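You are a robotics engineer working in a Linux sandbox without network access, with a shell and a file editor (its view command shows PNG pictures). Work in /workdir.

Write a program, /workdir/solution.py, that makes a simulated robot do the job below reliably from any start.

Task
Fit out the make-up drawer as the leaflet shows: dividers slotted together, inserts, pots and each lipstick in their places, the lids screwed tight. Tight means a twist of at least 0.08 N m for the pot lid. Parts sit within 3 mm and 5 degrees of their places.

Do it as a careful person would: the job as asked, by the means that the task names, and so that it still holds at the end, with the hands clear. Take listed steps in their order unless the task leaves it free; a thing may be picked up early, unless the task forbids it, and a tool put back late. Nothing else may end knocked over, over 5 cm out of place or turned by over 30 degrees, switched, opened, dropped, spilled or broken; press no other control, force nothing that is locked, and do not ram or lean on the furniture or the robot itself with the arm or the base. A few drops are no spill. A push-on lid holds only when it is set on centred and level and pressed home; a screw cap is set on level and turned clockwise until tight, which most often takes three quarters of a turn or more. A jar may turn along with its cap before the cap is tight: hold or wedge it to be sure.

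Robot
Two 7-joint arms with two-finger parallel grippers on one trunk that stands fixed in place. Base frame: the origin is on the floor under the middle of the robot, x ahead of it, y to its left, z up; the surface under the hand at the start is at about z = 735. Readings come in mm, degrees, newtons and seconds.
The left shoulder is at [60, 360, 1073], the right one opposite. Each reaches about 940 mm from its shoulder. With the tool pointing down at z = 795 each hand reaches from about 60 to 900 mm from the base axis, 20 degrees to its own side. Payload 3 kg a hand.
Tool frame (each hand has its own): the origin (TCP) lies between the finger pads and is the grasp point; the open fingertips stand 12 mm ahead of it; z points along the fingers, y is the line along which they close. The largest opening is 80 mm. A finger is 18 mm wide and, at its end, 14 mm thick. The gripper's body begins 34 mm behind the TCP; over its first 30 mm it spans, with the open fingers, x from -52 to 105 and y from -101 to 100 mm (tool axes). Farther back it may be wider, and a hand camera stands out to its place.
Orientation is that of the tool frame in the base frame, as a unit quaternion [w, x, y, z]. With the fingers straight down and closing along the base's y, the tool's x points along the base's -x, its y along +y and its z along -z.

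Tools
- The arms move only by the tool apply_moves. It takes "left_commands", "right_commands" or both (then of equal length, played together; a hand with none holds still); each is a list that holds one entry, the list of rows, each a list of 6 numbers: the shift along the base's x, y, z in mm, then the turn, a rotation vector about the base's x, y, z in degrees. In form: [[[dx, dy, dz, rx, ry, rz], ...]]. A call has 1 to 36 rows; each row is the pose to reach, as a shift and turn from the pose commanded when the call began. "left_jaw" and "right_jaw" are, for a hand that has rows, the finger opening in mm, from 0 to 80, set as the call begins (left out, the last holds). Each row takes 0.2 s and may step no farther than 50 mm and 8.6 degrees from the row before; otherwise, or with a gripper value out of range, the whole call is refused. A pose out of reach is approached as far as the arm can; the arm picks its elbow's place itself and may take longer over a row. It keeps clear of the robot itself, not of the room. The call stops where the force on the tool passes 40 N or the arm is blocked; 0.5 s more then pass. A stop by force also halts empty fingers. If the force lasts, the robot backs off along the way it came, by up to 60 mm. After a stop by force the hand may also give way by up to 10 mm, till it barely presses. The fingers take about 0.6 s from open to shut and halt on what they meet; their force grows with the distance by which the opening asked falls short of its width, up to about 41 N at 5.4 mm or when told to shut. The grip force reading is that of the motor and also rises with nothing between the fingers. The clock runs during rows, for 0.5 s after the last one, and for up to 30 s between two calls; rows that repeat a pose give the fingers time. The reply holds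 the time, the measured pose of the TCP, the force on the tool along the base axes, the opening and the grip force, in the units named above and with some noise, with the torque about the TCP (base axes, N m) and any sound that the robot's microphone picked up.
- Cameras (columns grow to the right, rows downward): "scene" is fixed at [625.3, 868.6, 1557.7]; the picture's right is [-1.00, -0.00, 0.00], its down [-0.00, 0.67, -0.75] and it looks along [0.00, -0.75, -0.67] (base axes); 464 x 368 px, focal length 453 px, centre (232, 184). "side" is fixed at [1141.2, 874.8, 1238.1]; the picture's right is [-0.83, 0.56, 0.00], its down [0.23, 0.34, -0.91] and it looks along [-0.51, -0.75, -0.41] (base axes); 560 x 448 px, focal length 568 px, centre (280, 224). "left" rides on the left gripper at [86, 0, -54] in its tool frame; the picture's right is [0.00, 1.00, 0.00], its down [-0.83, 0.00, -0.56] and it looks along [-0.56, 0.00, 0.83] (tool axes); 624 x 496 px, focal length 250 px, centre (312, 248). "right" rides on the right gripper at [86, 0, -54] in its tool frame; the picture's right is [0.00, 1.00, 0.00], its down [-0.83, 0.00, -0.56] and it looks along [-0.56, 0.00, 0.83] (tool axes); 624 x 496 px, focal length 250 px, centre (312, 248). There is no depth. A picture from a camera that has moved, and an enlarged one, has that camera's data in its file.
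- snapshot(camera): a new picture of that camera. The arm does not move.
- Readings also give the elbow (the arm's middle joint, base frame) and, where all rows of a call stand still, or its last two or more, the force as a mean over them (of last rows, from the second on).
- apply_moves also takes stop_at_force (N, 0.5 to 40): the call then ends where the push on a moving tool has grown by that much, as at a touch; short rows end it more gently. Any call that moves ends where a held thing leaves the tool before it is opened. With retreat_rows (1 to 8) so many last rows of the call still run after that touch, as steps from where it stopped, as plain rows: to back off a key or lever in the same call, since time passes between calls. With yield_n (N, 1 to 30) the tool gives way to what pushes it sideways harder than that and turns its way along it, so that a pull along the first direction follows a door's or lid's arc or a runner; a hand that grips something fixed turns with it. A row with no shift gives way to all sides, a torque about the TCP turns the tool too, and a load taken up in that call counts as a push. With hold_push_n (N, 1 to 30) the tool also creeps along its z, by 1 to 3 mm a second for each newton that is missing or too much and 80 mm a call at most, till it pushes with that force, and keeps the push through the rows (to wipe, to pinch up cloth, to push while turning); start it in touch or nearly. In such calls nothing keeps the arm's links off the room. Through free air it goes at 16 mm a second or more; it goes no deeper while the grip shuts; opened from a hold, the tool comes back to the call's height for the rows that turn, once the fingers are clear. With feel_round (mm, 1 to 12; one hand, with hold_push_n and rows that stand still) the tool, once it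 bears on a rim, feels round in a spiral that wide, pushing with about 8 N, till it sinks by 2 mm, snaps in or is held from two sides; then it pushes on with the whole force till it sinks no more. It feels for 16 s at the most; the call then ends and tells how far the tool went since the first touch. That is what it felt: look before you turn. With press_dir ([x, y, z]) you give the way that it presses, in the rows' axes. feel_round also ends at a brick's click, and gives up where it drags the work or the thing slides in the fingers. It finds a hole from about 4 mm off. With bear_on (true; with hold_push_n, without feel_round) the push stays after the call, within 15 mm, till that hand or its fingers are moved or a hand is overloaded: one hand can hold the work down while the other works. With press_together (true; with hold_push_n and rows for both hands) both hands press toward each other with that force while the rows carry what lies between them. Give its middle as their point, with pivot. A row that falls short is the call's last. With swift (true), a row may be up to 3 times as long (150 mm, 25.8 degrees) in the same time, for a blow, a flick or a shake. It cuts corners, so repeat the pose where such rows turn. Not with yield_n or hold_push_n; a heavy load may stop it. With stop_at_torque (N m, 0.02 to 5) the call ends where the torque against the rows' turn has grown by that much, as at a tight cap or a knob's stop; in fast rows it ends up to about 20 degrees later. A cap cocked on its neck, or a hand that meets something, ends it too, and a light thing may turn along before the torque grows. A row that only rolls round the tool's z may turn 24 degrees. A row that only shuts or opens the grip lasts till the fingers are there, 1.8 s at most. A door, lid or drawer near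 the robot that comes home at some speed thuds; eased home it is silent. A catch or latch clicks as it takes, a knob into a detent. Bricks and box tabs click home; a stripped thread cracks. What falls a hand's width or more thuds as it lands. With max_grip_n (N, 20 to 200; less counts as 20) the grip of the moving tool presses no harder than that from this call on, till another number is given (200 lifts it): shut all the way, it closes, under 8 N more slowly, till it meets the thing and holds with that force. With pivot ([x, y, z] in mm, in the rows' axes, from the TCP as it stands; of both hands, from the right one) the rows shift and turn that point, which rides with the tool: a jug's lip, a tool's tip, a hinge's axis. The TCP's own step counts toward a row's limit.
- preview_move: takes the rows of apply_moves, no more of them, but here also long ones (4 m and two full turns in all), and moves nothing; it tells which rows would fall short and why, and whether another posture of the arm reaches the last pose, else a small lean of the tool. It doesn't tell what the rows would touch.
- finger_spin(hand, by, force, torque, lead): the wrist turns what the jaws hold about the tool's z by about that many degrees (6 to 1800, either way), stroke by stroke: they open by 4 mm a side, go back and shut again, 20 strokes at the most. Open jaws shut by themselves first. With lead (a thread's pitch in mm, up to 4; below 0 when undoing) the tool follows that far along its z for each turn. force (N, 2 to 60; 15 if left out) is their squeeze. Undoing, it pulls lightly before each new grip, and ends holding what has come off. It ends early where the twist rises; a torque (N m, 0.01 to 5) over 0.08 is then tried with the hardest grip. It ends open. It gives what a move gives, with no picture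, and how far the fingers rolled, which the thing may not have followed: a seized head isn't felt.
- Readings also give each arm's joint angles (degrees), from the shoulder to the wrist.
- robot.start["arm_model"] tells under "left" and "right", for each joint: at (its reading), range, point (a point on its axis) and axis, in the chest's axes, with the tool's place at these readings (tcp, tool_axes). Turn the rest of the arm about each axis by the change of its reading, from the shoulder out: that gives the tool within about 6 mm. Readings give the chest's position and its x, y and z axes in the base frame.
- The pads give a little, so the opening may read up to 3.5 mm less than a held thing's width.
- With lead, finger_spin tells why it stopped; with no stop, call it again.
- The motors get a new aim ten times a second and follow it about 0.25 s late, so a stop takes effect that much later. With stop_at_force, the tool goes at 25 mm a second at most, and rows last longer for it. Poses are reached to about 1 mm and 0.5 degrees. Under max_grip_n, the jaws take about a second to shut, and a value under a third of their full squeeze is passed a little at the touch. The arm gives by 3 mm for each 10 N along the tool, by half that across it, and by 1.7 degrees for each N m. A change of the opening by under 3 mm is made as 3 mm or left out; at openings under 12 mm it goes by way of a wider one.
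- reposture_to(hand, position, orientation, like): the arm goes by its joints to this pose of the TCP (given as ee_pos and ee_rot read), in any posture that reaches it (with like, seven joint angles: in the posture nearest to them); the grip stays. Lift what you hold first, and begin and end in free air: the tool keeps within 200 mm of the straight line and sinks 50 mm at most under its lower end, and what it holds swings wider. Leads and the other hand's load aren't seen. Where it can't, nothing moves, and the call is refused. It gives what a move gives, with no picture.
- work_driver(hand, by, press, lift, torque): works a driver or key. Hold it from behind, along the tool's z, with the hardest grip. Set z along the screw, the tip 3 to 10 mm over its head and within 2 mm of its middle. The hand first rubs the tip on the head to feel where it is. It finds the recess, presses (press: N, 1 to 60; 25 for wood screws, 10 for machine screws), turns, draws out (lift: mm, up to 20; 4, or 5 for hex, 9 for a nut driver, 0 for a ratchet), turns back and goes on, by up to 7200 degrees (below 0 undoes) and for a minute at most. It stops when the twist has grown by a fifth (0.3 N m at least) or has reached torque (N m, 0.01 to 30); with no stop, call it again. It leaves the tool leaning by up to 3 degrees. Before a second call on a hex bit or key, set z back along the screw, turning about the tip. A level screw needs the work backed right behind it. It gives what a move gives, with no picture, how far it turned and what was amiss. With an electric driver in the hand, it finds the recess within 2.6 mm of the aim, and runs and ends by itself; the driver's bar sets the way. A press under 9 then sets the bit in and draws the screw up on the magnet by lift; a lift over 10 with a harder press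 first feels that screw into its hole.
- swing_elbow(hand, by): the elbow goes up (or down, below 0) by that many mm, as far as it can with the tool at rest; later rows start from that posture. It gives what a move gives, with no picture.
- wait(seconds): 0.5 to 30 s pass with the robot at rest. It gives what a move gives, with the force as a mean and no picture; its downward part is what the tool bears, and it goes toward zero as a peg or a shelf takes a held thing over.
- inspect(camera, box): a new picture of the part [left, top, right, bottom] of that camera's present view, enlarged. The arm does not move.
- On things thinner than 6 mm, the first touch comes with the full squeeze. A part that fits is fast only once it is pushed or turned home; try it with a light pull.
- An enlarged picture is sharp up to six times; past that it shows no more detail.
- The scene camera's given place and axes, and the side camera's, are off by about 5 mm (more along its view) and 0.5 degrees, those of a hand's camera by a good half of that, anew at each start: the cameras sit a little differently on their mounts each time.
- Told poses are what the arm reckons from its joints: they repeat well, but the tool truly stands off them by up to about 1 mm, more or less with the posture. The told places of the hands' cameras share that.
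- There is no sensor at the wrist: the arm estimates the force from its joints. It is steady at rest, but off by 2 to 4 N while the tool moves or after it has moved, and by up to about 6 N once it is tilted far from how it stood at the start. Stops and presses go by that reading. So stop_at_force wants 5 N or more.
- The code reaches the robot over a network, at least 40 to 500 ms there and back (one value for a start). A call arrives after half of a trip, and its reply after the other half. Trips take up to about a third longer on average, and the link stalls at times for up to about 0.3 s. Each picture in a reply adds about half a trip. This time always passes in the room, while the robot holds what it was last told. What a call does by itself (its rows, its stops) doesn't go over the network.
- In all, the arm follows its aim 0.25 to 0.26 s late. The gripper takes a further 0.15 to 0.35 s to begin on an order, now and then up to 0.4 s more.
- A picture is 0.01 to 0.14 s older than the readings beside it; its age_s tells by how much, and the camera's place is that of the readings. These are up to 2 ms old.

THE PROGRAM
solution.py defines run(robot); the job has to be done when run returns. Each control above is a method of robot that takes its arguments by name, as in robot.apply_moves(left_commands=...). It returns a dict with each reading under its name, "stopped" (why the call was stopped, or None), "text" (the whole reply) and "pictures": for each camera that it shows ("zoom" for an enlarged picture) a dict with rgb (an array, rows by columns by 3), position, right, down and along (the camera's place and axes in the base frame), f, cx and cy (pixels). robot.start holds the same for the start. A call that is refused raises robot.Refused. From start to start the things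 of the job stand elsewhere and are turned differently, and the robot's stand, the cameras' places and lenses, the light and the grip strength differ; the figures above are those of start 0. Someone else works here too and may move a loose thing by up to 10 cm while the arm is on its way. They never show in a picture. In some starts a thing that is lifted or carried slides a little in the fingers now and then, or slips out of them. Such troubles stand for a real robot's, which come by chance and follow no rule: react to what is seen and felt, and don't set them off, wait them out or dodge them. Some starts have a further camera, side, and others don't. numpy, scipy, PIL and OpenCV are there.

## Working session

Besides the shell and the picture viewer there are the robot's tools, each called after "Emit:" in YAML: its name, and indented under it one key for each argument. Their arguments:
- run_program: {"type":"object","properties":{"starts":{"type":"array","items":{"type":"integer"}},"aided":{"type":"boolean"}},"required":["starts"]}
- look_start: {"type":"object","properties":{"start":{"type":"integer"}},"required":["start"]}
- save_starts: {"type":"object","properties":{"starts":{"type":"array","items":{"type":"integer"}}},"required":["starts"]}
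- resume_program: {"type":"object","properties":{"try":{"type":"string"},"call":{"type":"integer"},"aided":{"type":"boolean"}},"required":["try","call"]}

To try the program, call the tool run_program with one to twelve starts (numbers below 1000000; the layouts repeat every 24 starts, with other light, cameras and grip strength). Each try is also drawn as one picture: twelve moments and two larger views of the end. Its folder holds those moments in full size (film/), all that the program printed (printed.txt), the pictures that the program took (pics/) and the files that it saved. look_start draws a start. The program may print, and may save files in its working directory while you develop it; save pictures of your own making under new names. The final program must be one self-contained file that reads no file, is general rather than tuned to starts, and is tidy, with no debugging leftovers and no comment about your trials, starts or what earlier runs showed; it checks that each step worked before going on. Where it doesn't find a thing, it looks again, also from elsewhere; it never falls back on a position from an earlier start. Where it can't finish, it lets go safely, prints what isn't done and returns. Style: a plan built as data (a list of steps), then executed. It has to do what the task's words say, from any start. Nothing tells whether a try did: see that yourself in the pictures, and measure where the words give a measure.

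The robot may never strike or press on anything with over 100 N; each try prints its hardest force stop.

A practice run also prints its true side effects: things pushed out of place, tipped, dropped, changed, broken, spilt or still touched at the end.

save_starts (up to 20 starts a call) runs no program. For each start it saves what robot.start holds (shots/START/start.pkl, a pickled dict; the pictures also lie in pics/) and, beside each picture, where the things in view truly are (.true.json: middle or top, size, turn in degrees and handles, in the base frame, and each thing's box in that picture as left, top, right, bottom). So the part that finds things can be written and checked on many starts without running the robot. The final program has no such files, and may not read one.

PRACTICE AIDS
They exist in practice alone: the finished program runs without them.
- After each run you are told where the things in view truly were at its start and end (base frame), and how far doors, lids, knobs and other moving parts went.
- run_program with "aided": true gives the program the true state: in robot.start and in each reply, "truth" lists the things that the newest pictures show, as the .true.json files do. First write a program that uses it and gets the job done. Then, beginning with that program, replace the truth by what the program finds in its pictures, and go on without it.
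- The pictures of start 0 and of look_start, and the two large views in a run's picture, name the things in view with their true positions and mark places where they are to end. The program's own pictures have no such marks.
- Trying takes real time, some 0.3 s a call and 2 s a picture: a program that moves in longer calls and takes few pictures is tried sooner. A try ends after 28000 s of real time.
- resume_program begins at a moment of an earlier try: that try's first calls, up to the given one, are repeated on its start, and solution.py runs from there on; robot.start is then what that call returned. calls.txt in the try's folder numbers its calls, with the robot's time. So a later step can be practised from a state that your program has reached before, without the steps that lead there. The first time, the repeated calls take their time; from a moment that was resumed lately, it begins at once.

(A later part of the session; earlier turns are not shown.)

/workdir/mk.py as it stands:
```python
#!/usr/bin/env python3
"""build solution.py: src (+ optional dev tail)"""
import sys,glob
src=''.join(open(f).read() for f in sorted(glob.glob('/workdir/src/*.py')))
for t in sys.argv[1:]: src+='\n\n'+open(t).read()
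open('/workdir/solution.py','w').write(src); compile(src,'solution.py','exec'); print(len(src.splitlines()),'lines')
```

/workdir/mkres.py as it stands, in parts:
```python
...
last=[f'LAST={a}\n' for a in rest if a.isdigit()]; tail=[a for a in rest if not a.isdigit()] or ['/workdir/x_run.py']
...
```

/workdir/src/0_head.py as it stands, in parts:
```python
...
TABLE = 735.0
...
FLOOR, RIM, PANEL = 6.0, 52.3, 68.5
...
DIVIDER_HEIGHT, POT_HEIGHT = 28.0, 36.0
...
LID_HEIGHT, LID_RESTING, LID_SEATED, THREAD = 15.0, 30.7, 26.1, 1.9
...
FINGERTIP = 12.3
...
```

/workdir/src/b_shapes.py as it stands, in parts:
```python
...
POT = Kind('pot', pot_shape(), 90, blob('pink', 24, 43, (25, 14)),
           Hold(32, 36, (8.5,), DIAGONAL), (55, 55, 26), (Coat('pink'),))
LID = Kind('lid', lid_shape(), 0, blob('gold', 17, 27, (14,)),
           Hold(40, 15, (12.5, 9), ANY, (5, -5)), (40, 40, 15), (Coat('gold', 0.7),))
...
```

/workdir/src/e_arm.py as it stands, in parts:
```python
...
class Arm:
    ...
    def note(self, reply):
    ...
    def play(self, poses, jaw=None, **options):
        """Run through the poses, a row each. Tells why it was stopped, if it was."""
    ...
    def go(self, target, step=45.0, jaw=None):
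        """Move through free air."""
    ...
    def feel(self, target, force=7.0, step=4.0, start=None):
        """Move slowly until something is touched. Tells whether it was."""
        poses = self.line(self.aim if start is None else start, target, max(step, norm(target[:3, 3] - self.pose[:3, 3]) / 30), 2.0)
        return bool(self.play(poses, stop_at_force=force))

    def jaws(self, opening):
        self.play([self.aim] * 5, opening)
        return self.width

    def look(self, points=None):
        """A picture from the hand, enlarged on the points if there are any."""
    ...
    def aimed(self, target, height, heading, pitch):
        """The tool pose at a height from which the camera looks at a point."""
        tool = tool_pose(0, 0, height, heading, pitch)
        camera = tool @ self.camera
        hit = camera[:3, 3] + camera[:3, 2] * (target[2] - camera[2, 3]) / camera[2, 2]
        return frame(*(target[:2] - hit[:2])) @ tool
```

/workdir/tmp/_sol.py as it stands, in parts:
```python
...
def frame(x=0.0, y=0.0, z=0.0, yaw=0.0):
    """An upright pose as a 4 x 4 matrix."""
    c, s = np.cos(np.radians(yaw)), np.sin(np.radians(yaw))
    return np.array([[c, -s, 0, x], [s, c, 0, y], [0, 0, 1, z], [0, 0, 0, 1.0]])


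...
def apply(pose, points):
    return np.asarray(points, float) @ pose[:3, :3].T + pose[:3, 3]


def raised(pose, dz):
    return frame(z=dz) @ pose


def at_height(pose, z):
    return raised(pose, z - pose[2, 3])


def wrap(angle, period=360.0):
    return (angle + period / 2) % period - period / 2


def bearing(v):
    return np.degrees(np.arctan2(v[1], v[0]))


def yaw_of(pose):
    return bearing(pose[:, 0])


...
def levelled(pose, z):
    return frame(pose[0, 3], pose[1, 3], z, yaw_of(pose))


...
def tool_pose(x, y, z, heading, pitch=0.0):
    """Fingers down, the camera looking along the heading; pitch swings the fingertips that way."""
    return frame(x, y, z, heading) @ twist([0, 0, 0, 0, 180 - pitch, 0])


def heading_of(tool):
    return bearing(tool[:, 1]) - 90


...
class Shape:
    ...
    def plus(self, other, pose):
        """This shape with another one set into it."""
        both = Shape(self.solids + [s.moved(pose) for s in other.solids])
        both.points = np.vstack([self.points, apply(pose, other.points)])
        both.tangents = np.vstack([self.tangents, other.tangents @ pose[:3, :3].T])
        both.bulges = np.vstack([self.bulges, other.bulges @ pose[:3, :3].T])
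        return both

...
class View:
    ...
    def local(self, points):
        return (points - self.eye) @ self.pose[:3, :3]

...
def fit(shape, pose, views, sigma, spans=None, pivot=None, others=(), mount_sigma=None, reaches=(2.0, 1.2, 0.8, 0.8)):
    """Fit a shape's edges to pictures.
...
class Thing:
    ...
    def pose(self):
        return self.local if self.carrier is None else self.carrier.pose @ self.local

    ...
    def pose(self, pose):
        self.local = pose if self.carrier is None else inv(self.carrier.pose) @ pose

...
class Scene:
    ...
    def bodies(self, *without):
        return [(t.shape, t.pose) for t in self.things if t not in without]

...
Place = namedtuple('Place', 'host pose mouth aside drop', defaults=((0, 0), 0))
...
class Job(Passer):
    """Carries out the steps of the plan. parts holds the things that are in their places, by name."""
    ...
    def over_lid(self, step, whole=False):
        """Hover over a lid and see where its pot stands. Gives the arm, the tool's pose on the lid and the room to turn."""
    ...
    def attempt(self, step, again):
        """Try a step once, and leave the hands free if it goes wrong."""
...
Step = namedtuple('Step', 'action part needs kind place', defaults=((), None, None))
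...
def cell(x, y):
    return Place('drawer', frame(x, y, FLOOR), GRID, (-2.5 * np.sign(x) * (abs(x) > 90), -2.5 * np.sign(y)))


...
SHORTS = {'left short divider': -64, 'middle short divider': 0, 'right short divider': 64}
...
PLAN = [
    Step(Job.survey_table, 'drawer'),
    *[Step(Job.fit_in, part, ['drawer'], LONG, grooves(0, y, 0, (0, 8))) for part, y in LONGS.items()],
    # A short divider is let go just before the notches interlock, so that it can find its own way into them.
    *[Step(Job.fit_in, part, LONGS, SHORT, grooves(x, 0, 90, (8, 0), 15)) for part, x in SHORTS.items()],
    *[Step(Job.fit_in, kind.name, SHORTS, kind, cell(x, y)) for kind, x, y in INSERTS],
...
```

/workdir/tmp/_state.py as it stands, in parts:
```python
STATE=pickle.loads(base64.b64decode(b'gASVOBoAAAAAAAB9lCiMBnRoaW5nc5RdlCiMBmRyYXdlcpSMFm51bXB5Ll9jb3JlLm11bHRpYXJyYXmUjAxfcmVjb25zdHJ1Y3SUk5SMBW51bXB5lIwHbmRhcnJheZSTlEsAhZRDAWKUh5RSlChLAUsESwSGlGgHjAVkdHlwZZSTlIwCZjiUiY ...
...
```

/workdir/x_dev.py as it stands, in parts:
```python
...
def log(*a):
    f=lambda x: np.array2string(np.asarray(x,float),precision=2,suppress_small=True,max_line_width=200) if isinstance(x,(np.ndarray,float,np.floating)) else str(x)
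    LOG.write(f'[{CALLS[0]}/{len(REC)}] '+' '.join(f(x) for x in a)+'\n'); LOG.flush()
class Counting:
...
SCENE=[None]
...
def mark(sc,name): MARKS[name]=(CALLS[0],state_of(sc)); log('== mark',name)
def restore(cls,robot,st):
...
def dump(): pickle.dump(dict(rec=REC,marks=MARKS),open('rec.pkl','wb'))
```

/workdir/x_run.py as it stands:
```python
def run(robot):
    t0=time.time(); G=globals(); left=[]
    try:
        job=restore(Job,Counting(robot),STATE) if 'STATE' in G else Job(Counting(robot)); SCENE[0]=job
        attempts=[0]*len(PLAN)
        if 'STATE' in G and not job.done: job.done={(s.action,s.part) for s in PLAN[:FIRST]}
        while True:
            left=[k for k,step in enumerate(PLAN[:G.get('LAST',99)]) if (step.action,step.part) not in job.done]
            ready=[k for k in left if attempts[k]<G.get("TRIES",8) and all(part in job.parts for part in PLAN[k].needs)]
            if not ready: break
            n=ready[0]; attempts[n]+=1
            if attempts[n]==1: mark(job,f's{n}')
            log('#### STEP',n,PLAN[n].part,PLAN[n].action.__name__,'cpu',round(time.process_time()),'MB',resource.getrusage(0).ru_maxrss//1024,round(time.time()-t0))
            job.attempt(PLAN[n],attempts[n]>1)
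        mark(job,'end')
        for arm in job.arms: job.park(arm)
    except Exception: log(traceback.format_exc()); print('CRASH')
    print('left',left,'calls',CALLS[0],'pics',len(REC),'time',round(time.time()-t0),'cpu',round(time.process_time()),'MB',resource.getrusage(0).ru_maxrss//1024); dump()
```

```bash
cd /workdir; grep -n "rub\|height" runs/062_start56/log.txt | head -40
```

```text
353:[621/216] height 0 30.24
354:[623/216] rub left 7 -72. 10 off [ 0.7  -0.85] [-1.1  1.5 10.3]
357:[632/218] height 72. 29.16
358:[634/218] rub left 14 -144. 10 off [ 0.14 -1.09] [-0.7 -0.2  9.7]
361:[642/220] height 216. 28.23
362:[644/220] rub left 7 -88. 10 off [ 1.56 -0.64] [ 0.9  0.1 10.3]
365:[653/222] height 304. 28.04
366:[655/222] rub left 7 -152. 10 off [0.3  0.26] [0.3 0.3 9.3]
369:[664/224] height 456. 27.03
370:[666/224] rub left 7 -152. 10 off [0.7 0.7] [-0.3  1.2 10.2]
373:[675/226] height 608. 26.2
374:[677/226] rub left 14 -152. 10 off [ 0.3  -0.74] [-2.8 -0.9 11.3]
377:[686/228] height 760. 25.42
378:[688/228] rub left 14 -152. 10 off [ 0.46 -0.94] [-0.8 -0.2  8.9]
381:[697/230] height 912. 25.41
382:[699/230] rub left 14 -152. 10 off [ 1.72 -0.09] [-1.3  3.4 11.9]
385:[708/232] height 1064. 25.59
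390:[718/234] rub left 7 -22 24 off [ 2.55 -1.01] [ 3.  -1.6 23.8]
393:[728/236] rub left 7 -22 24 off [1.99 0.1 ] [-5.7 -0.3 23.5]
397:[738/238] rub left 7 -22 24 off [ 2.34 -1.44] [-0.9  0.1 24.3]
401:[748/240] rub left 7 -22 24 off [ 2.66 -1.73] [ 2.1  0.1 23.6]
406:[758/242] rub left 14 6.13 6 off [-0.11 -0.19] [-2.8 -1.2  6.5]
409:[768/244] rub left 7 3.5 6 off [-0.35 -0.18] [-3.3 -1.1  5.6]
433:[808/258] height 0 29.57
434:[810/258] rub left 0 -280 10 off [ 0.7 -1.6] [-0.7 -1.   9.7]
437:[819/260] height 280 27.86
438:[821/260] rub left 0 -280 10 off [ 1.15 -0.08] [-2.9 -0.6 10. ]
441:[830/262] height 560 26.28
442:[832/262] rub left 0 -280 10 off [-0.38 -2.65] [-3.3 -0.9 11.9]
445:[841/264] height 840 25.58
446:[843/264] rub left 0 -280 10 off [-0.39  1.05] [-3.2  1.3 10.2]
449:[852/266] height 1120 25.78
454:[862/268] rub left 0 -22 24 off [-0.75 -2.88] [-7.1 -0.6 23.7]
457:[872/270] rub left 0 -22 24 off [ 0.16 -1.27] [-6.9  0.7 24.1]
460:[882/272] rub left 0 -22 24 off [ 1.28 -2.08] [-1.1 -0.6 22.5]
463:[892/274] rub left 0 -22 24 off [ 0.25 -1.85] [-4.8  1.2 24.2]
468:[902/276] rub left 0 3.07 6 off [ 0.37 -0.36] [-0.7 -0.2  6.5]
493:[943/290] height 0 30.29
494:[945/290] rub left 0 -280 10 off [ 0.01 -0.05] [-2.6 -2.   9.6]
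498:[955/292] height 280 28.72
```

```bash
cd /workdir && cat mkres.py sub.py; grep -n "mark" runs/062_start56/log.txt | tail -3; grep -n "mark" runs/062_start54/log.txt | tail -3; grep -n "rub" runs/062_start54/log.txt | awk '{print $4,$5,$6,$7}' | tr '\n' ';'; nproc; free -g
```

```text
"""mkres.py run step [last] [tail]: solution.py that restores the state before a step; prints the call to resume from"""
import sys,pickle,base64,subprocess
run,n=sys.argv[1],sys.argv[2]; rest=sys.argv[3:]
d=pickle.load(open(f'/workdir/runs/{run}/rec.pkl','rb')); call,st=d['marks']['s'+n if n.isdigit() else n]
last=[f'LAST={a}\n' for a in rest if a.isdigit()]; tail=[a for a in rest if not a.isdigit()] or ['/workdir/x_run.py']
open('/workdir/tmp/_state.py','w').write(f'STATE=pickle.loads(base64.b64decode({base64.b64encode(pickle.dumps(st))!r}))\nCALLS[0]={call}\nFIRST={n if n.isdigit() else 0}\n'+''.join(last))
subprocess.run(['python3','/workdir/mk.py','/workdir/x_dev.py','/workdir/tmp/_state.py']+tail); print('resume',run,'call',call)
def sub(path,*pairs):
    path='/workdir/src/'+path if '/' not in path else path
    s=open(path).read()
    for a,b in zip(pairs[::2],pairs[1::2]):
        assert a in s,(path,a); s=s.replace(a,b)
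    open(path,'w').write(s)
def swap(path,start,end,new):
    """replace from marker start up to (not including) marker end (None: to the end)"""
    path='/workdir/src/'+path; s=open(path).read(); i=s.index(start); j=len(s) if end is None else s.index(end,i+1)
    open(path,'w').write(s[:i]+new+s[j:])
597:[1189/342] == mark s32
607:[1214/348] == mark s33
630:[1224/351] == mark end
538:[1059/319] == mark s32
545:[1074/323] == mark s33
568:[1084/326] == mark end
-1 -280 10 off;0 -280 10 off;0 -280 10 off;0 -280 10 off;0 -22 24 off;0 -22 24 off;0 -22 24 off;0 -22 24 off;0 4.33 6 off;0 -280 10 off;0 -280 10 off;0 -280 10 off;0 -280 10 off;1 -22 24 off;0 -22 24 off;0 -22 24 off;0 -22 24 off;0 4.23 6 off;0 -280 10 off;0 -280 10 off;0 -280 10 off;0 -280 10 off;0 -22 24 off;0 -22 24 off;0 -22 24 off;0 -22 24 off;0 6.19 6 off;0 3.41 6 off;0 -280 10 off;0 -280 10 off;0 -280 10 off;0 -280 10 off;0 -22 24 off;0 -22 24 off;0 -22 24 off;0 -22 24 off;0 6.47 6 off;2
               total        used        free      shared  buff/cache   available
Mem:               3           0           3           0           0           3
Swap:              0           0           0
```

```bash
cd /workdir && cat > tmp/twist.py <<'EOF'
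def stroke(job,step,turn,push,torque=None,rate=8.3):
    lid=job.parts[step.part]; pot=lid.carrier
    arm,tool,length=job.over_lid(step,whole=True)
    turn=np.clip(turn,-length,length)
    start=-length if turn>100 else -min(length/2-12,40)-max(turn,0)
    centre=lid.pose[:2,3]
    tool=frame(*centre,0,start)@frame(*-centre)@tool
    arm.go(raised(tool,28))
    h=lid.local[2,3]+job.touch(arm,tool,above=8)
    touch,down=inv(frame(*centre))@arm.pose,dict(hold_push_n=push,press_dir=[0,0,-1])
    arm.play([arm.pose]*6,**down)
    m0=np.array(job.robot.last[arm.side+'_moment'])
    y0=heading_of(arm.pose)
    rows=[at_height(frame(*centre,0,a)@touch,arm.pose[2,3]) for a in np.r_[np.linspace(0,turn,int(abs(turn)/rate)+2)[1:],turn][:36]]
    s=arm.play(rows,**down,**({'stop_at_torque':torque} if torque else {}))
    log('STROKE',step.part,'h',h,'turn',float(turn),'push',push,'limit',torque,'went',wrap(heading_of(arm.pose)-y0),'m',m0[2],job.robot.last[arm.side+'_moment'][2],'STOP' if s else '-')
    arm.play([raised(arm.pose,dz) for dz in (4,12,22,32,32)])
def run(robot):
    try:
        job=restore(Job,Counting(robot),STATE); SCENE[0]=job
        steps=[s for s in PLAN if s.action is Job.centre]
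        for step,pushes in zip(steps[:3],((10,13,16,19,22,25,28),(13,19,25),(16,22,28))):
            for push in pushes:
                stroke(job,step,30,push); stroke(job,step,200,7)
            stroke(job,step,200,7)
        for t in (0.1,0.12,0.14,0.17,0.2,0.25,0.12,0.14,0.17): stroke(job,steps[3],-22,24,t,4)
        for t in (0.1,0.12,0.14,0.17,0.1,0.12,0.14,0.12,0.14): stroke(job,steps[0],-22,24,t,4)
    except Exception: log(traceback.format_exc()); print('CRASH')
    dump()
EOF
python3 mkres.py 062_start54 33 tmp/twist.py
```

```text
2423 lines
resume 062_start54 call 1074
```

Emit:
resume_program:
  try: "062_start54"
  call: 1074

```text
start 54: the program ran to its end; ended at 3067 s after 533 calls; force stops 0; side effects: none; picture: runs/066_start54/film.png
truly, at the start (base frame, mm): make-up drawer middle [623.0, 460.0, 769.0], turned -84.0 degrees; long divider middle [613.0, 801.0, 759.0], turned -7.0 degrees; long divider middle [609.0, 766.0, 759.0], turned -7.0 degrees; short divider middle [605.0, 731.0, 759.0], turned -7.0 degrees; short divider middle [600.0, 696.0, 759.0], turned -7.0 degrees; short divider middle [596.0, 662.0, 759.0], turned -7.0 degrees; lipstick stand middle [690.0, 246.0, 755.0], turned -90.0 degrees; ring pad middle [615.0, 233.0, 755.0], turned -86.0 degrees; pin caddy middle [504.0, 232.0, 754.0], turned -82.0 degrees; red lipstick middle [401.0, 189.0, 760.0], turned 63.0 degrees; orange lipstick middle [445.0, 254.0, 760.0], turned -158.0 degrees; black lipstick middle [438.0, 158.0, 760.0], turned 79.0 degrees; blue lipstick middle [418.0, 384.0, 760.0], turned 73.0 degrees; square pot middle [377.0, 121.0, 753.0], turned 174.0 degrees; square pot middle [515.0, 141.0, 753.0], turned 70.0 degrees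; square pot middle [766.0, 200.0, 753.0], turned -164.0 degrees
truly, at the end (base frame, mm): make-up drawer middle [629.0, 465.0, 769.0], turned -85.0 degrees; long divider middle [682.0, 469.0, 755.0], turned -85.0 degrees; long divider middle [618.0, 464.0, 755.0], turned -85.0 degrees; short divider middle [656.0, 403.0, 755.0], turned 4.0 degrees; short divider middle [650.0, 467.0, 755.0], turned 5.0 degrees; short divider middle [644.0, 530.0, 755.0], turned 5.0 degrees; lipstick stand middle [710.0, 504.0, 761.0], turned -85.0 degrees; ring pad middle [653.0, 435.0, 761.0], turned -85.0 degrees; pin caddy middle [583.0, 492.0, 760.0], turned -84.0 degrees; red lipstick middle [695.0, 516.0, 772.0], turned 95.0 degrees; orange lipstick middle [697.0, 489.0, 772.0], turned -176.0 degrees; black lipstick middle [723.0, 518.0, 778.0], turned 94.0 degrees; blue lipstick middle [724.0, 492.0, 778.0], turned 94.0 degrees; square pot middle [595.0, 367.0, 759.0], turned -178.0 degrees; square pot middle [724.0, 379.0, 759.0], turned 95.0 degrees; square pot middle [581.0, 558.0, 759.0], turned -175.0 degrees
```

```bash
cd /workdir && grep -E "STROKE|TEXT|sound|Trace|Error" runs/066_start54/log.txt | cut -c1-170
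```

```text
[1088/2] STROKE back left lid h 25.73 turn 30. push 10 limit None went 30. m 0.01 0.08 -
[1100/4] STROKE back left lid h 25.96 turn 200. push 7 limit None went -159.6 m 0.16 0.18 -
[1111/6] STROKE back left lid h 26.83 turn 30. push 13 limit None went 30.1 m 0.13 0.08 -
[1123/8] STROKE back left lid h 27.37 turn 200. push 7 limit None went -160.07 m 0.07 0.29 -
[1134/10] STROKE back left lid h 28.37 turn 30. push 16 limit None went 29.9 m 0.14 0.11 -
[1146/12] STROKE back left lid h 28.6 turn 200. push 7 limit None went -159.93 m 0.17 0.13 -
[1157/14] STROKE back left lid h 29.66 turn 30. push 19 limit None went 29.9 m 0.23 0.03 -
[1169/16] STROKE back left lid h 30.07 turn 200. push 7 limit None went -159.93 m 0.26 0.2 -
[1180/18] STROKE back left lid h 30.45 turn 30. push 22 limit None went 29.84 m 0.16 0.25 -
[1192/20] STROKE back left lid h 30.42 turn 200. push 7 limit None went -160.04 m 0.23 0.2 -
[1203/22] STROKE back left lid h 30.2 turn 30. push 25 limit None went 29.74 m 0.27 0.31 -
[1215/24] STROKE back left lid h 30.28 turn 200. push 7 limit None went -160.19 m 0.1 0.19 -
[1226/26] STROKE back left lid h 30.16 turn 30. push 28 limit None went 30.22 m 0.19 0.24 -
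[1238/28] STROKE back left lid h 30.21 turn 200. push 7 limit None went -160.18 m 0.18 0.13 -
[1250/30] STROKE back left lid h 30.25 turn 200. push 7 limit None went -159.71 m 0.19 0.19 -
[1261/32] STROKE back right lid h 26. turn 30. push 13 limit None went 29.77 m 0.13 0.14 -
[1273/34] STROKE back right lid h 25.78 turn 200. push 7 limit None went -159.61 m 0.1 0.15 -
[1284/36] STROKE back right lid h 26.68 turn 30. push 19 limit None went 29.99 m 0.19 0.23 -
[1296/38] STROKE back right lid h 26.72 turn 200. push 7 limit None went -159.73 m 0.12 0.09 -
[1307/40] STROKE back right lid h 28.1 turn 30. push 25 limit None went 30.08 m 0.14 0.36 -
[1319/42] STROKE back right lid h 28.33 turn 200. push 7 limit None went -160.18 m 0.02 0.12 -
[1330/44] STROKE back right lid h 29.64 turn 200. push 7 limit None went -160.07 m 0.22 0.14 -
[1341/46] STROKE front left lid h 26.2 turn 30. push 16 limit None went 29.8 m 0.3 0.34 -
[1353/48] STROKE front left lid h 26.02 turn 200. push 7 limit None went -159.96 m 0.31 0.27 -
[1364/50] STROKE front left lid h 27.32 turn 30. push 22 limit None went 30.55 m 0.27 0.27 -
[1376/52] STROKE front left lid h 27.63 turn 200. push 7 limit None went -159.46 m 0.18 0.35 -
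[1387/54] STROKE front left lid h 28.74 turn 30. push 28 limit None went 29.8 m 0.19 0.12 -
[1399/56] STROKE front left lid h 28.94 turn 200. push 7 limit None went -160.19 m 0.35 0.13 -
[1411/58] STROKE front left lid h 30.08 turn 200. push 7 limit None went -160.27 m 0.3 0.27 -
[1421/60] STROKE front right lid h 25.73 turn -22. push 24 limit 0.1 went -0.41 m 0.25 0.25 STOP
[1432/62] STROKE front right lid h 25.84 turn -22. push 24 limit 0.12 went -0.92 m 0.32 0.11 STOP
[1443/64] STROKE front right lid h 25.76 turn -22. push 24 limit 0.14 went -0.16 m 0.34 0.24 STOP
[1454/66] STROKE front right lid h 25.66 turn -22. push 24 limit 0.17 went -0. m 0.1 0.15 STOP
[1465/68] STROKE front right lid h 25.87 turn -22. push 24 limit 0.2 went -3.9 m 0.16 0.27 STOP
[1476/70] STROKE front right lid h 25.84 turn -22. push 24 limit 0.25 went -21.52 m 0.43 0.54 -
[1487/72] STROKE front right lid h 25.77 turn -22. push 24 limit 0.12 went -0.41 m 0.3 0.27 STOP
[1498/74] STROKE front right lid h 25.96 turn -22. push 24 limit 0.14 went -2.1 m 0.38 0.22 STOP
[1509/76] STROKE front right lid h 25.99 turn -22. push 24 limit 0.17 went -0.57 m 0.24 0.19 STOP
[1520/78] STROKE back left lid h 30.34 turn -22. push 24 limit 0.1 went -21.9 m 0.29 0.25 -
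[1531/80] STROKE back left lid h 30.35 turn -22. push 24 limit 0.12 went -21.9 m 0.37 0.18 -
[1542/82] STROKE back left lid h 30.38 turn -22. push 24 limit 0.14 went -21.9 m 0.21 0.33 -
[1553/84] STROKE back left lid h 30.04 turn -22. push 24 limit 0.17 went -21.9 m 0.21 0.34 -
[1564/86] STROKE back left lid h 29.82 turn -22. push 24 limit 0.1 went -21.75 m 0.31 0.2 -
[1575/88] STROKE back left lid h 29.77 turn -22. push 24 limit 0.12 went -4.49 m 0.09 0.1 STOP
[1585/90] STROKE back left lid h 29.74 turn -22. push 24 limit 0.14 went -21.24 m 0.2 0.15 -
[1596/92] STROKE back left lid h 29.5 turn -22. push 24 limit 0.12 went -7.71 m 0.15 0.26 STOP
[1606/94] STROKE back left lid h 29.57 turn -22. push 24 limit 0.14 went -22.16 m 0.33 0.16 -
```

```bash
cd /workdir && cat > tmp/twist2.py <<'EOF'
def run(robot):
    try:
        job=restore(Job,Counting(robot),STATE); SCENE[0]=job
        steps=[s for s in PLAN if s.action is Job.centre]
        for step in steps[:2]:
            arm,tool,length=job.over_lid(step)
            log('TRUTH',[(t.get('name'),t.get('turn')) for t in job.robot.last.get('truth',[])], list(job.robot.last))
            lid=job.parts[step.part]
            v=arm.look(lid.corners); cv2.imwrite(f'lid_{steps.index(step)}_a.png',v.rgb[...,::-1])
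            log('TRUTH2',job.robot.last.get('truth'))
            arm.jaws(60)
            arm.go(arm.aimed(apply(lid.pose,[0,0,15]),TABLE+85,heading_of(arm.pose),0))
            v=arm.look(lid.corners); cv2.imwrite(f'lid_{steps.index(step)}_b.png',v.rgb[...,::-1])
            log('TRUTH3',job.robot.last.get('truth'))
    except Exception: log(traceback.format_exc()); print('CRASH')
    dump()
EOF
python3 mkres.py 062_start54 33 tmp/twist2.py
```

```text
2410 lines
resume 062_start54 call 1074
```

Emit:
resume_program:
  try: "062_start54"
  call: 1074
  aided: true

```text
start 54: the program ran to its end; ended at 2006 s after 22 calls; force stops 0; side effects: none; picture: runs/067_start54/film.png
truly, at the start (base frame, mm): make-up drawer middle [623.0, 460.0, 769.0], turned -84.0 degrees; long divider middle [613.0, 801.0, 759.0], turned -7.0 degrees; long divider middle [609.0, 766.0, 759.0], turned -7.0 degrees; short divider middle [605.0, 731.0, 759.0], turned -7.0 degrees; short divider middle [600.0, 696.0, 759.0], turned -7.0 degrees; short divider middle [596.0, 662.0, 759.0], turned -7.0 degrees; lipstick stand middle [690.0, 246.0, 755.0], turned -90.0 degrees; ring pad middle [615.0, 233.0, 755.0], turned -86.0 degrees; pin caddy middle [504.0, 232.0, 754.0], turned -82.0 degrees; red lipstick middle [401.0, 189.0, 760.0], turned 63.0 degrees; orange lipstick middle [445.0, 254.0, 760.0], turned -158.0 degrees; black lipstick middle [438.0, 158.0, 760.0], turned 79.0 degrees; blue lipstick middle [418.0, 384.0, 760.0], turned 73.0 degrees; square pot middle [377.0, 121.0, 753.0], turned 174.0 degrees; square pot middle [515.0, 141.0, 753.0], turned 70.0 degrees; square pot middle [766.0, 200.0, 753.0], turned -164.0 degrees
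truly, at the end (base frame, mm): make-up drawer middle [625.0, 464.0, 769.0], turned -85.0 degrees; long divider middle [678.0, 469.0, 755.0], turned -85.0 degrees; long divider middle [615.0, 463.0, 755.0], turned -85.0 degrees; short divider middle [653.0, 403.0, 755.0], turned 5.0 degrees; short divider middle [647.0, 466.0, 755.0], turned 5.0 degrees; short divider middle [641.0, 530.0, 755.0], turned 5.0 degrees; lipstick stand middle [707.0, 503.0, 761.0], turned -85.0 degrees; ring pad middle [650.0, 434.0, 761.0], turned -85.0 degrees; pin caddy middle [580.0, 491.0, 760.0], turned -84.0 degrees; red lipstick middle [692.0, 515.0, 772.0], turned 96.0 degrees; orange lipstick middle [694.0, 488.0, 772.0], turned -176.0 degrees; black lipstick middle [719.0, 517.0, 778.0], turned 94.0 degrees; blue lipstick middle [721.0, 491.0, 778.0], turned 95.0 degrees; square pot middle [591.0, 363.0, 759.0], turned -177.0 degrees; square pot middle [719.0, 376.0, 759.0], turned 94.0 degrees; square pot middle [574.0, 555.0, 759.0], turned -175.0 degrees
```

```bash
cd /workdir && grep TRUTH runs/067_start54/log.txt | cut -c1-1500; ls runs/067_start54; python3 -c "
import cv2,numpy as np,glob
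ims=[cv2.imread(f) for f in sorted(glob.glob('runs/067_start54/lid_*.png'))]
print([i.shape for i in ims])
ims=[cv2.resize(i,(700,556)) for i in ims]
cv2.imwrite('tmp/a.png',np.vstack([np.hstack(ims[:2]),np.hstack(ims[2:])]))"
```

```text
[1083/2] TRUTH [('make-up drawer', None), ('long divider', None), ('long divider', None), ('short divider', None), ('short divider', None), ('short divider', None), ('lipstick stand', None), ('ring pad', None), ('pin caddy', None), ('red lipstick', None), ('orange lipstick', None), ('black lipstick', None), ('blue lipstick', None), ('square pot', None), ('square pot', None), ('square pot', None)] ['stopped', 'text', '3.62 times; it has an f, cx and cy of its own', 'truth', 'pictures']
[1084/3] TRUTH2 [{'name': 'make-up drawer', 'centre': [625.0, 464.0, 769.0], 'size': [296.0, 254.0, 68.0], 'yaw': -85.0, 'tilt': 0, 'foot_top_z': [735.0, 803.0]}, {'name': 'long divider', 'centre': [678.0, 469.0, 755.0], 'size': [259.0, 4.0, 28.0], 'yaw': -85.0, 'tilt': 0, 'foot_top_z': [741.0, 769.0]}, {'name': 'long divider', 'centre': [615.0, 463.0, 755.0], 'size': [259.0, 4.0, 28.0], 'yaw': -85.0, 'tilt': 0, 'foot_top_z': [741.0, 769.0]}, {'name': 'short divider', 'centre': [653.0, 403.0, 755.0], 'size': [195.0, 4.0, 28.0], 'yaw': 5.0, 'tilt': 0, 'foot_top_z': [741.0, 769.0]}, {'name': 'short divider', 'centre': [647.0, 466.0, 755.0], 'size': [195.0, 4.0, 28.0], 'yaw': 5.0, 'tilt': 1, 'foot_top_z': [741.0, 769.0]}, {'name': 'short divider', 'centre': [641.0, 530.0, 755.0], 'size': [195.0, 4.0, 28.0], 'yaw': 5.0, 'tilt': 2, 'foot_top_z': [741.0, 769.0]}, {'name': 'lipstick stand', 'centre': [707.0, 503.0, 761.0], 'size': [57.0, 57.0, 40.0], 'yaw': -85.0, 'tilt': 0, 'foot_top_z': [741.0, 781.0]}, {'name': 'ring pad', 'centre': [650.0, 434.0, 761.0], 'size':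 [57.0, 57.0, 40.0], 'yaw': -85.0, 'tilt': 0, 'foot_top_z': [741.0, 780.0]}, {'name': 'pin caddy', 'centre': [580.0, 491.0, 760.0], 'size': [57.0, 57.0, 38.0], 'yaw': -84.0, 'tilt': 0, 'foot_top_z': [741.0, 779.0]}, {'name': 'red lipstick', 'centre': [692.0, 515.0, 772.0], 'size': [17.0, 17.0, 50.0], 'yaw': 96.0, 'tilt': 0, 'foot_top_z': [747.0, 797.0]}, {'name': 'orange lipstick', 'centre': [694.0, 488.0, 772.0], 'size':
[1087/4] TRUTH3 [{'name': 'make-up drawer', 'centre': [625.0, 464.0, 769.0], 'size': [296.0, 254.0, 68.0], 'yaw': -85.0, 'tilt': 0, 'foot_top_z': [735.0, 803.0]}, {'name': 'long divider', 'centre': [678.0, 469.0, 755.0], 'size': [259.0, 4.0, 28.0], 'yaw': -85.0, 'tilt': 0, 'foot_top_z': [741.0, 769.0]}, {'name': 'long divider', 'centre': [615.0, 463.0, 755.0], 'size': [259.0, 4.0, 28.0], 'yaw': -85.0, 'tilt': 0, 'foot_top_z': [741.0, 769.0]}, {'name': 'short divider', 'centre': [653.0, 403.0, 755.0], 'size': [195.0, 4.0, 28.0], 'yaw': 5.0, 'tilt': 0, 'foot_top_z': [741.0, 769.0]}, {'name': 'short divider', 'centre': [647.0, 466.0, 755.0], 'size': [195.0, 4.0, 28.0], 'yaw': 5.0, 'tilt': 1, 'foot_top_z': [741.0, 769.0]}, {'name': 'short divider', 'centre': [641.0, 530.0, 755.0], 'size': [195.0, 4.0, 28.0], 'yaw': 5.0, 'tilt': 2, 'foot_top_z': [741.0, 769.0]}, {'name': 'lipstick stand', 'centre': [707.0, 503.0, 761.0], 'size': [57.0, 57.0, 40.0], 'yaw': -85.0, 'tilt': 0, 'foot_top_z': [741.0, 781.0]}, {'name': 'ring pad', 'centre': [650.0, 434.0, 761.0], 'size': [57.0, 57.0, 40.0], 'yaw': -85.0, 'tilt': 0, 'foot_top_z': [741.0, 780.0]}, {'name': 'pin caddy', 'centre': [580.0, 491.0, 760.0], 'size': [57.0, 57.0, 38.0], 'yaw': -84.0, 'tilt': 0, 'foot_top_z': [741.0, 779.0]}, {'name': 'red lipstick', 'centre': [692.0, 515.0, 772.0], 'size': [17.0, 17.0, 50.0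], 'yaw': 96.0, 'tilt': 0, 'foot_top_z': [747.0, 797.0]}, {'name': 'orange lipstick', 'centre': [694.0, 488.0, 772.0], 'size':
[1092/6] TRUTH [('make-up drawer', None), ('long divider', None), ('long divider', None), ('short divider', None), ('short divider', None), ('short divider', None), ('lipstick stand', None), ('ring pad', None), ('pin caddy', None), ('red lipstick', None), ('orange lipstick', None), ('black lipstick', None), ('blue lipstick', None), ('square pot', None), ('square pot', None), ('square pot', None)] ['stopped', 'text', '3.43 times; it has an f, cx and cy of its own', 'truth', 'pictures']
[1093/7] TRUTH2 [{'name': 'make-up drawer', 'centre': [625.0, 464.0, 769.0], 'size': [296.0, 254.0, 68.0], 'yaw': -85.0, 'tilt': 0, 'foot_top_z': [735.0, 803.0]}, {'name': 'long divider', 'centre': [678.0, 469.0, 755.0], 'size': [259.0, 4.0, 28.0], 'yaw': -85.0, 'tilt': 0, 'foot_top_z': [741.0, 769.0]}, {'name': 'long divider', 'centre': [615.0, 463.0, 755.0], 'size': [259.0, 4.0, 28.0], 'yaw': -85.0, 'tilt': 0, 'foot_top_z': [741.0, 769.0]}, {'name': 'short divider', 'centre': [653.0, 403.0, 755.0], 'size': [195.0, 4.0, 28.0], 'yaw': 5.0, 'tilt': 0, 'foot_top_z': [741.0, 769.0]}, {'name': 'short divider', 'centre': [647.0, 466.0, 755.0], 'size': [195.0, 4.0, 28.0], 'yaw': 5.0, 'tilt': 1, 'foot_top_z': [741.0, 769.0]}, {'name': 'short divider', 'centre': [641.0, 530.0, 755.0], 'size': [195.0, 4.0, 28.0], 'yaw': 5.0, 'tilt': 2, 'foot_top_z': [741.0, 769.0]}, {'name': 'lipstick stand', 'centre': [707.0, 503.0, 761.0], 'size': [57.0, 57.0, 40.0], 'yaw': -85.0, 'tilt': 0, 'foot_top_z': [741.0, 781.0]}, {'name': 'ring pad', 'centre': [650.0, 434.0, 761.0], 'size': [57.0, 57.0, 40.0], 'yaw': -85.0, 'tilt': 0, 'foot_top_z': [741.0, 780.0]}, {'name': 'pin caddy', 'centre':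 [580.0, 491.0, 760.0], 'size': [57.0, 57.0, 38.0], 'yaw': -84.0, 'tilt': 0, 'foot_top_z': [741.0, 779.0]}, {'name': 'red lipstick', 'centre': [692.0, 515.0, 772.0], 'size': [17.0, 17.0, 50.0], 'yaw': 96.0, 'tilt': 0, 'foot_top_z': [747.0, 797.0]}, {'name': 'orange lipstick', 'centre': [694.0, 488.0, 772.0], 'size':
[1096/8] TRUTH3 [{'name': 'make-up drawer', 'centre': [625.0, 464.0, 769.0], 'size': [296.0, 254.0, 68.0], 'yaw': -85.0, 'tilt': 0, 'foot_top_z': [735.0, 803.0]}, {'name': 'long divider', 'centre': [678.0, 469.0, 755.0], 'size': [259.0, 4.0, 28.0], 'yaw': -85.0, 'tilt': 0, 'foot_top_z': [741.0, 769.0]}, {'name': 'long divider', 'centre': [615.0, 463.0, 755.0], 'size': [259.0, 4.0, 28.0], 'yaw': -85.0, 'tilt': 0, 'foot_top_z': [741.0, 769.0]}, {'name': 'short divider', 'centre': [653.0, 403.0, 755.0], 'size': [195.0, 4.0, 28.0], 'yaw': 5.0, 'tilt': 0, 'foot_top_z': [741.0, 769.0]}, {'name': 'short divider', 'centre': [647.0, 466.0, 755.0], 'size': [195.0, 4.0, 28.0], 'yaw': 5.0, 'tilt': 1, 'foot_top_z': [741.0, 769.0]}, {'name': 'short divider', 'centre': [641.0, 530.0, 755.0], 'size': [195.0, 4.0, 28.0], 'yaw': 5.0, 'tilt': 2, 'foot_top_z': [741.0, 769.0]}, {'name': 'lipstick stand', 'centre': [707.0, 503.0, 761.0], 'size': [57.0, 57.0, 40.0], 'yaw': -85.0, 'tilt': 0, 'foot_top_z': [741.0, 781.0]}, {'name': 'ring pad', 'centre': [650.0, 434.0, 761.0], 'size': [57.0, 57.0, 40.0], 'yaw': -85.0, 'tilt': 0, 'foot_top_z': [741.0, 780.0]}, {'name': 'pin caddy', 'centre': [580.0, 491.0, 760.0], 'size': [57.0, 57.0, 38.0], 'yaw': -84.0, 'tilt': 0, 'foot_top_z': [741.0, 779.0]}, {'name': 'red lipstick', 'centre': [692.0, 515.0, 772.0], 'size': [17.0, 17.0, 50.0], 'yaw': 96.0, 'tilt': 0, 'foot_top_z': [747.0, 797.0]}, {'name': 'orange lipstick', 'centre': [694.0, 488.0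, 772.0], 'size':
calls.txt
film
film.png
lid_0_a.png
lid_0_b.png
lid_1_a.png
lid_1_b.png
log.txt
pics
printed.txt
rec.pkl
solution.py
[(496, 624, 3), (496, 624, 3), (496, 624, 3), (496, 624, 3)]
```

View /workdir/tmp/a.png

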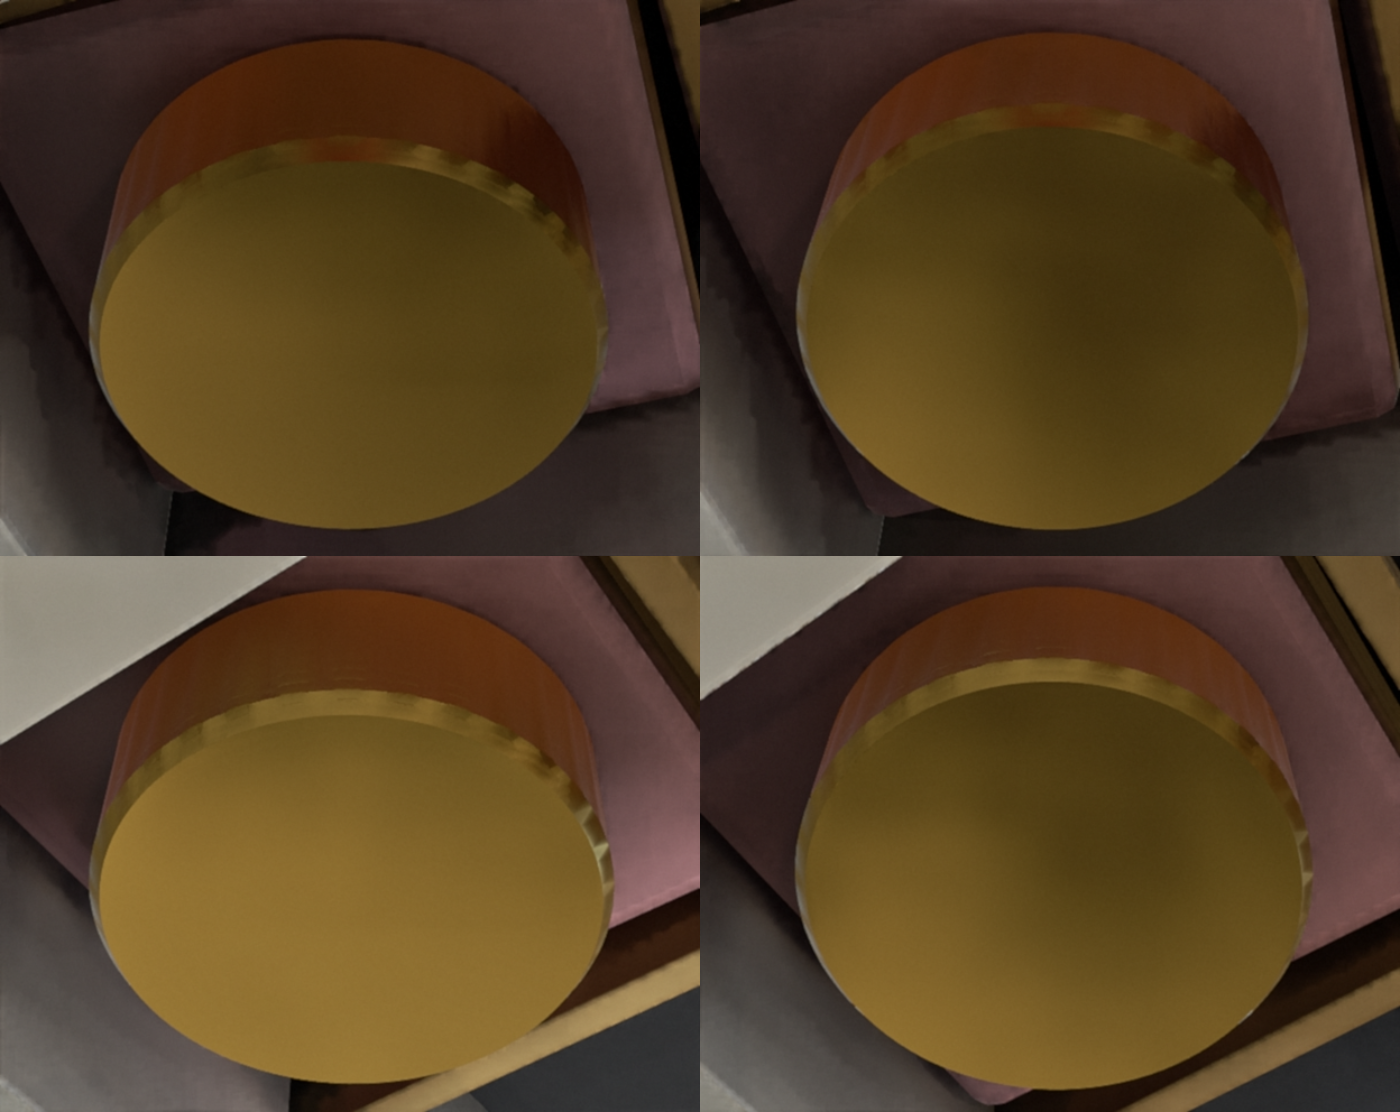

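```bash
cd /workdir
cat > tmp/tq.py <<'EOF'
POTSTEP=Step(Job.fit_in,'test pot',SHORTS,POT,cell(32,0))
LIDSTEP=Step(Job.fit_in,'test lid',['test pot'],LID,Place('test pot',frame(z=LID_RESTING),POT_HEIGHT))
def lidstep(a): return Step(a,'test lid',['test lid'],LID,cell(32,0))
def do(job,step):
    for k in range(5):
        job.attempt(step,k>0)
        if (step.action,step.part) in job.done: job.done.discard((step.action,step.part)); return
def moment(job,arm,n=8):
    m=[]
    for _ in range(n): arm.note(job.robot.wait(seconds=0.5)); m.append(job.robot.last[arm.side+'_moment'][2])
    return float(np.mean(m)),float(np.std(m))
def pot_yaw(job,arm):
    lid=job.parts['test lid']; pot=lid.carrier
    views=[arm.look(np.vstack([pot.corners,lid.corners]))]
    found=fit(pot.shape.plus(lid.shape,lid.local),levelled(pot.pose,TABLE+FLOOR),views,[2,2,0.3,0,0,3],[3,3,0,0,0,7],others=job.bodies(lid,pot))
    pot.pose=found.pose
    return wrap(yaw_of(inv(job.drawer.pose)@found.pose),90)
def grip_lid(job,shut=True):
    lid=job.parts['test lid']
    arm,tool,_=job.over_lid(lidstep(Job.centre))
    top=apply(lid.pose,[0,0,LID_HEIGHT]); heading=bearing(top-arm.shoulder)
    tool=tool_pose(top[0],top[1],TABLE+FLOOR+LID_SEATED+LID_HEIGHT-10+FINGERTIP,heading)
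    arm.go(raised(tool,28),jaw=54); arm.go(raised(tool,14),5); pot_yaw(job,arm)
    tool[:2,3]=lid.pose[:2,3]
    arm.feel(tool,step=1.5); log('gripped',arm.jaws(0) if shut else None,arm.force)
    return arm
def sweep(job,arm,angles,limit=0.7,n=6,look=True):
    base=arm.pose.copy(); y0=heading_of(base); m0=moment(job,arm,n)[0]; log('SWEEP start',m0,pot_yaw(job,arm) if look else '')
    for a in angles:
        arm.play([frame(*base[:3,3],a)@frame(*-base[:3,3])@base]*2)
        m,s=moment(job,arm,n)
        log('SWEEP',float(a),'tool',wrap(heading_of(arm.pose)-y0),'pot',pot_yaw(job,arm) if look else '','m',round(m-m0,3),round(s,2),arm.force)
        if abs(m-m0)>limit: break
EOF
cat > tmp/tq1.py <<'EOF'
def run(robot):
    try:
        job=restore(Job,Counting(robot),STATE); SCENE[0]=job
        do(job,POTSTEP); do(job,LIDSTEP); mark(job,'lid')
        do(job,lidstep(Job.screw_down)); mark(job,'down')
        arm=grip_lid(job); mark(job,'grip')
        sweep(job,arm,-np.arange(2,61,2.0),0.6)
        mark(job,'wound')
        sweep(job,arm,np.arange(2,61,2.0),2)
        mark(job,'end')
    except Exception: log(traceback.format_exc()); print('CRASH')
    dump()
EOF
python3 mkres.py 062_start54 6 tmp/tq.py tmp/tq1.py
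```

```text
2441 lines
resume 062_start54 call 236
```

Emit:
resume_program:
  try: "062_start54"
  call: 236

```text
start 54: the program ran to its end; ended at 1246 s after 610 calls; force stops 0; side effects: pot lid is still touched; picture: runs/068_start54/film.png
truly, at the start (base frame, mm): make-up drawer middle [623.0, 460.0, 769.0], turned -84.0 degrees; long divider middle [613.0, 801.0, 759.0], turned -7.0 degrees; long divider middle [609.0, 766.0, 759.0], turned -7.0 degrees; short divider middle [605.0, 731.0, 759.0], turned -7.0 degrees; short divider middle [600.0, 696.0, 759.0], turned -7.0 degrees; short divider middle [596.0, 662.0, 759.0], turned -7.0 degrees; lipstick stand middle [690.0, 246.0, 755.0], turned -90.0 degrees; ring pad middle [615.0, 233.0, 755.0], turned -86.0 degrees; pin caddy middle [504.0, 232.0, 754.0], turned -82.0 degrees; red lipstick middle [401.0, 189.0, 760.0], turned 63.0 degrees; orange lipstick middle [445.0, 254.0, 760.0], turned -158.0 degrees; black lipstick middle [438.0, 158.0, 760.0], turned 79.0 degrees; blue lipstick middle [418.0, 384.0, 760.0], turned 73.0 degrees; square pot middle [377.0, 121.0, 753.0], turned 174.0 degrees; square pot middle [515.0, 141.0, 753.0], turned 70.0 degrees; square pot middle [766.0, 200.0, 753.0], turned -164.0 degrees
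truly, at the end (base frame, mm): make-up drawer middle [655.0, 467.0, 769.0], turned -135.0 degrees; long divider middle [693.0, 430.0, 755.0], turned -135.0 degrees; long divider middle [647.0, 475.0, 755.0], turned -135.0 degrees; short divider middle [625.0, 407.0, 755.0], turned -45.0 degrees; short divider middle [670.0, 453.0, 755.0], turned -45.0 degrees; short divider middle [715.0, 498.0, 755.0], turned -45.0 degrees; lipstick stand middle [690.0, 246.0, 755.0], turned -90.0 degrees; ring pad middle [615.0, 233.0, 755.0], turned -86.0 degrees; pin caddy middle [504.0, 232.0, 754.0], turned -82.0 degrees; red lipstick middle [401.0, 189.0, 760.0], turned 63.0 degrees; orange lipstick middle [445.0, 254.0, 760.0], turned -158.0 degrees; black lipstick middle [438.0, 158.0, 760.0], turned 79.0 degrees; blue lipstick middle [418.0, 384.0, 760.0], turned 73.0 degrees; square pot middle [377.0, 121.0, 753.0], turned 174.0 degrees; square pot middle [648.0, 430.0, 759.0], turned 52.0 degrees; square pot middle [766.0, 200.0, 753.0], turned -164.0 degrees
```

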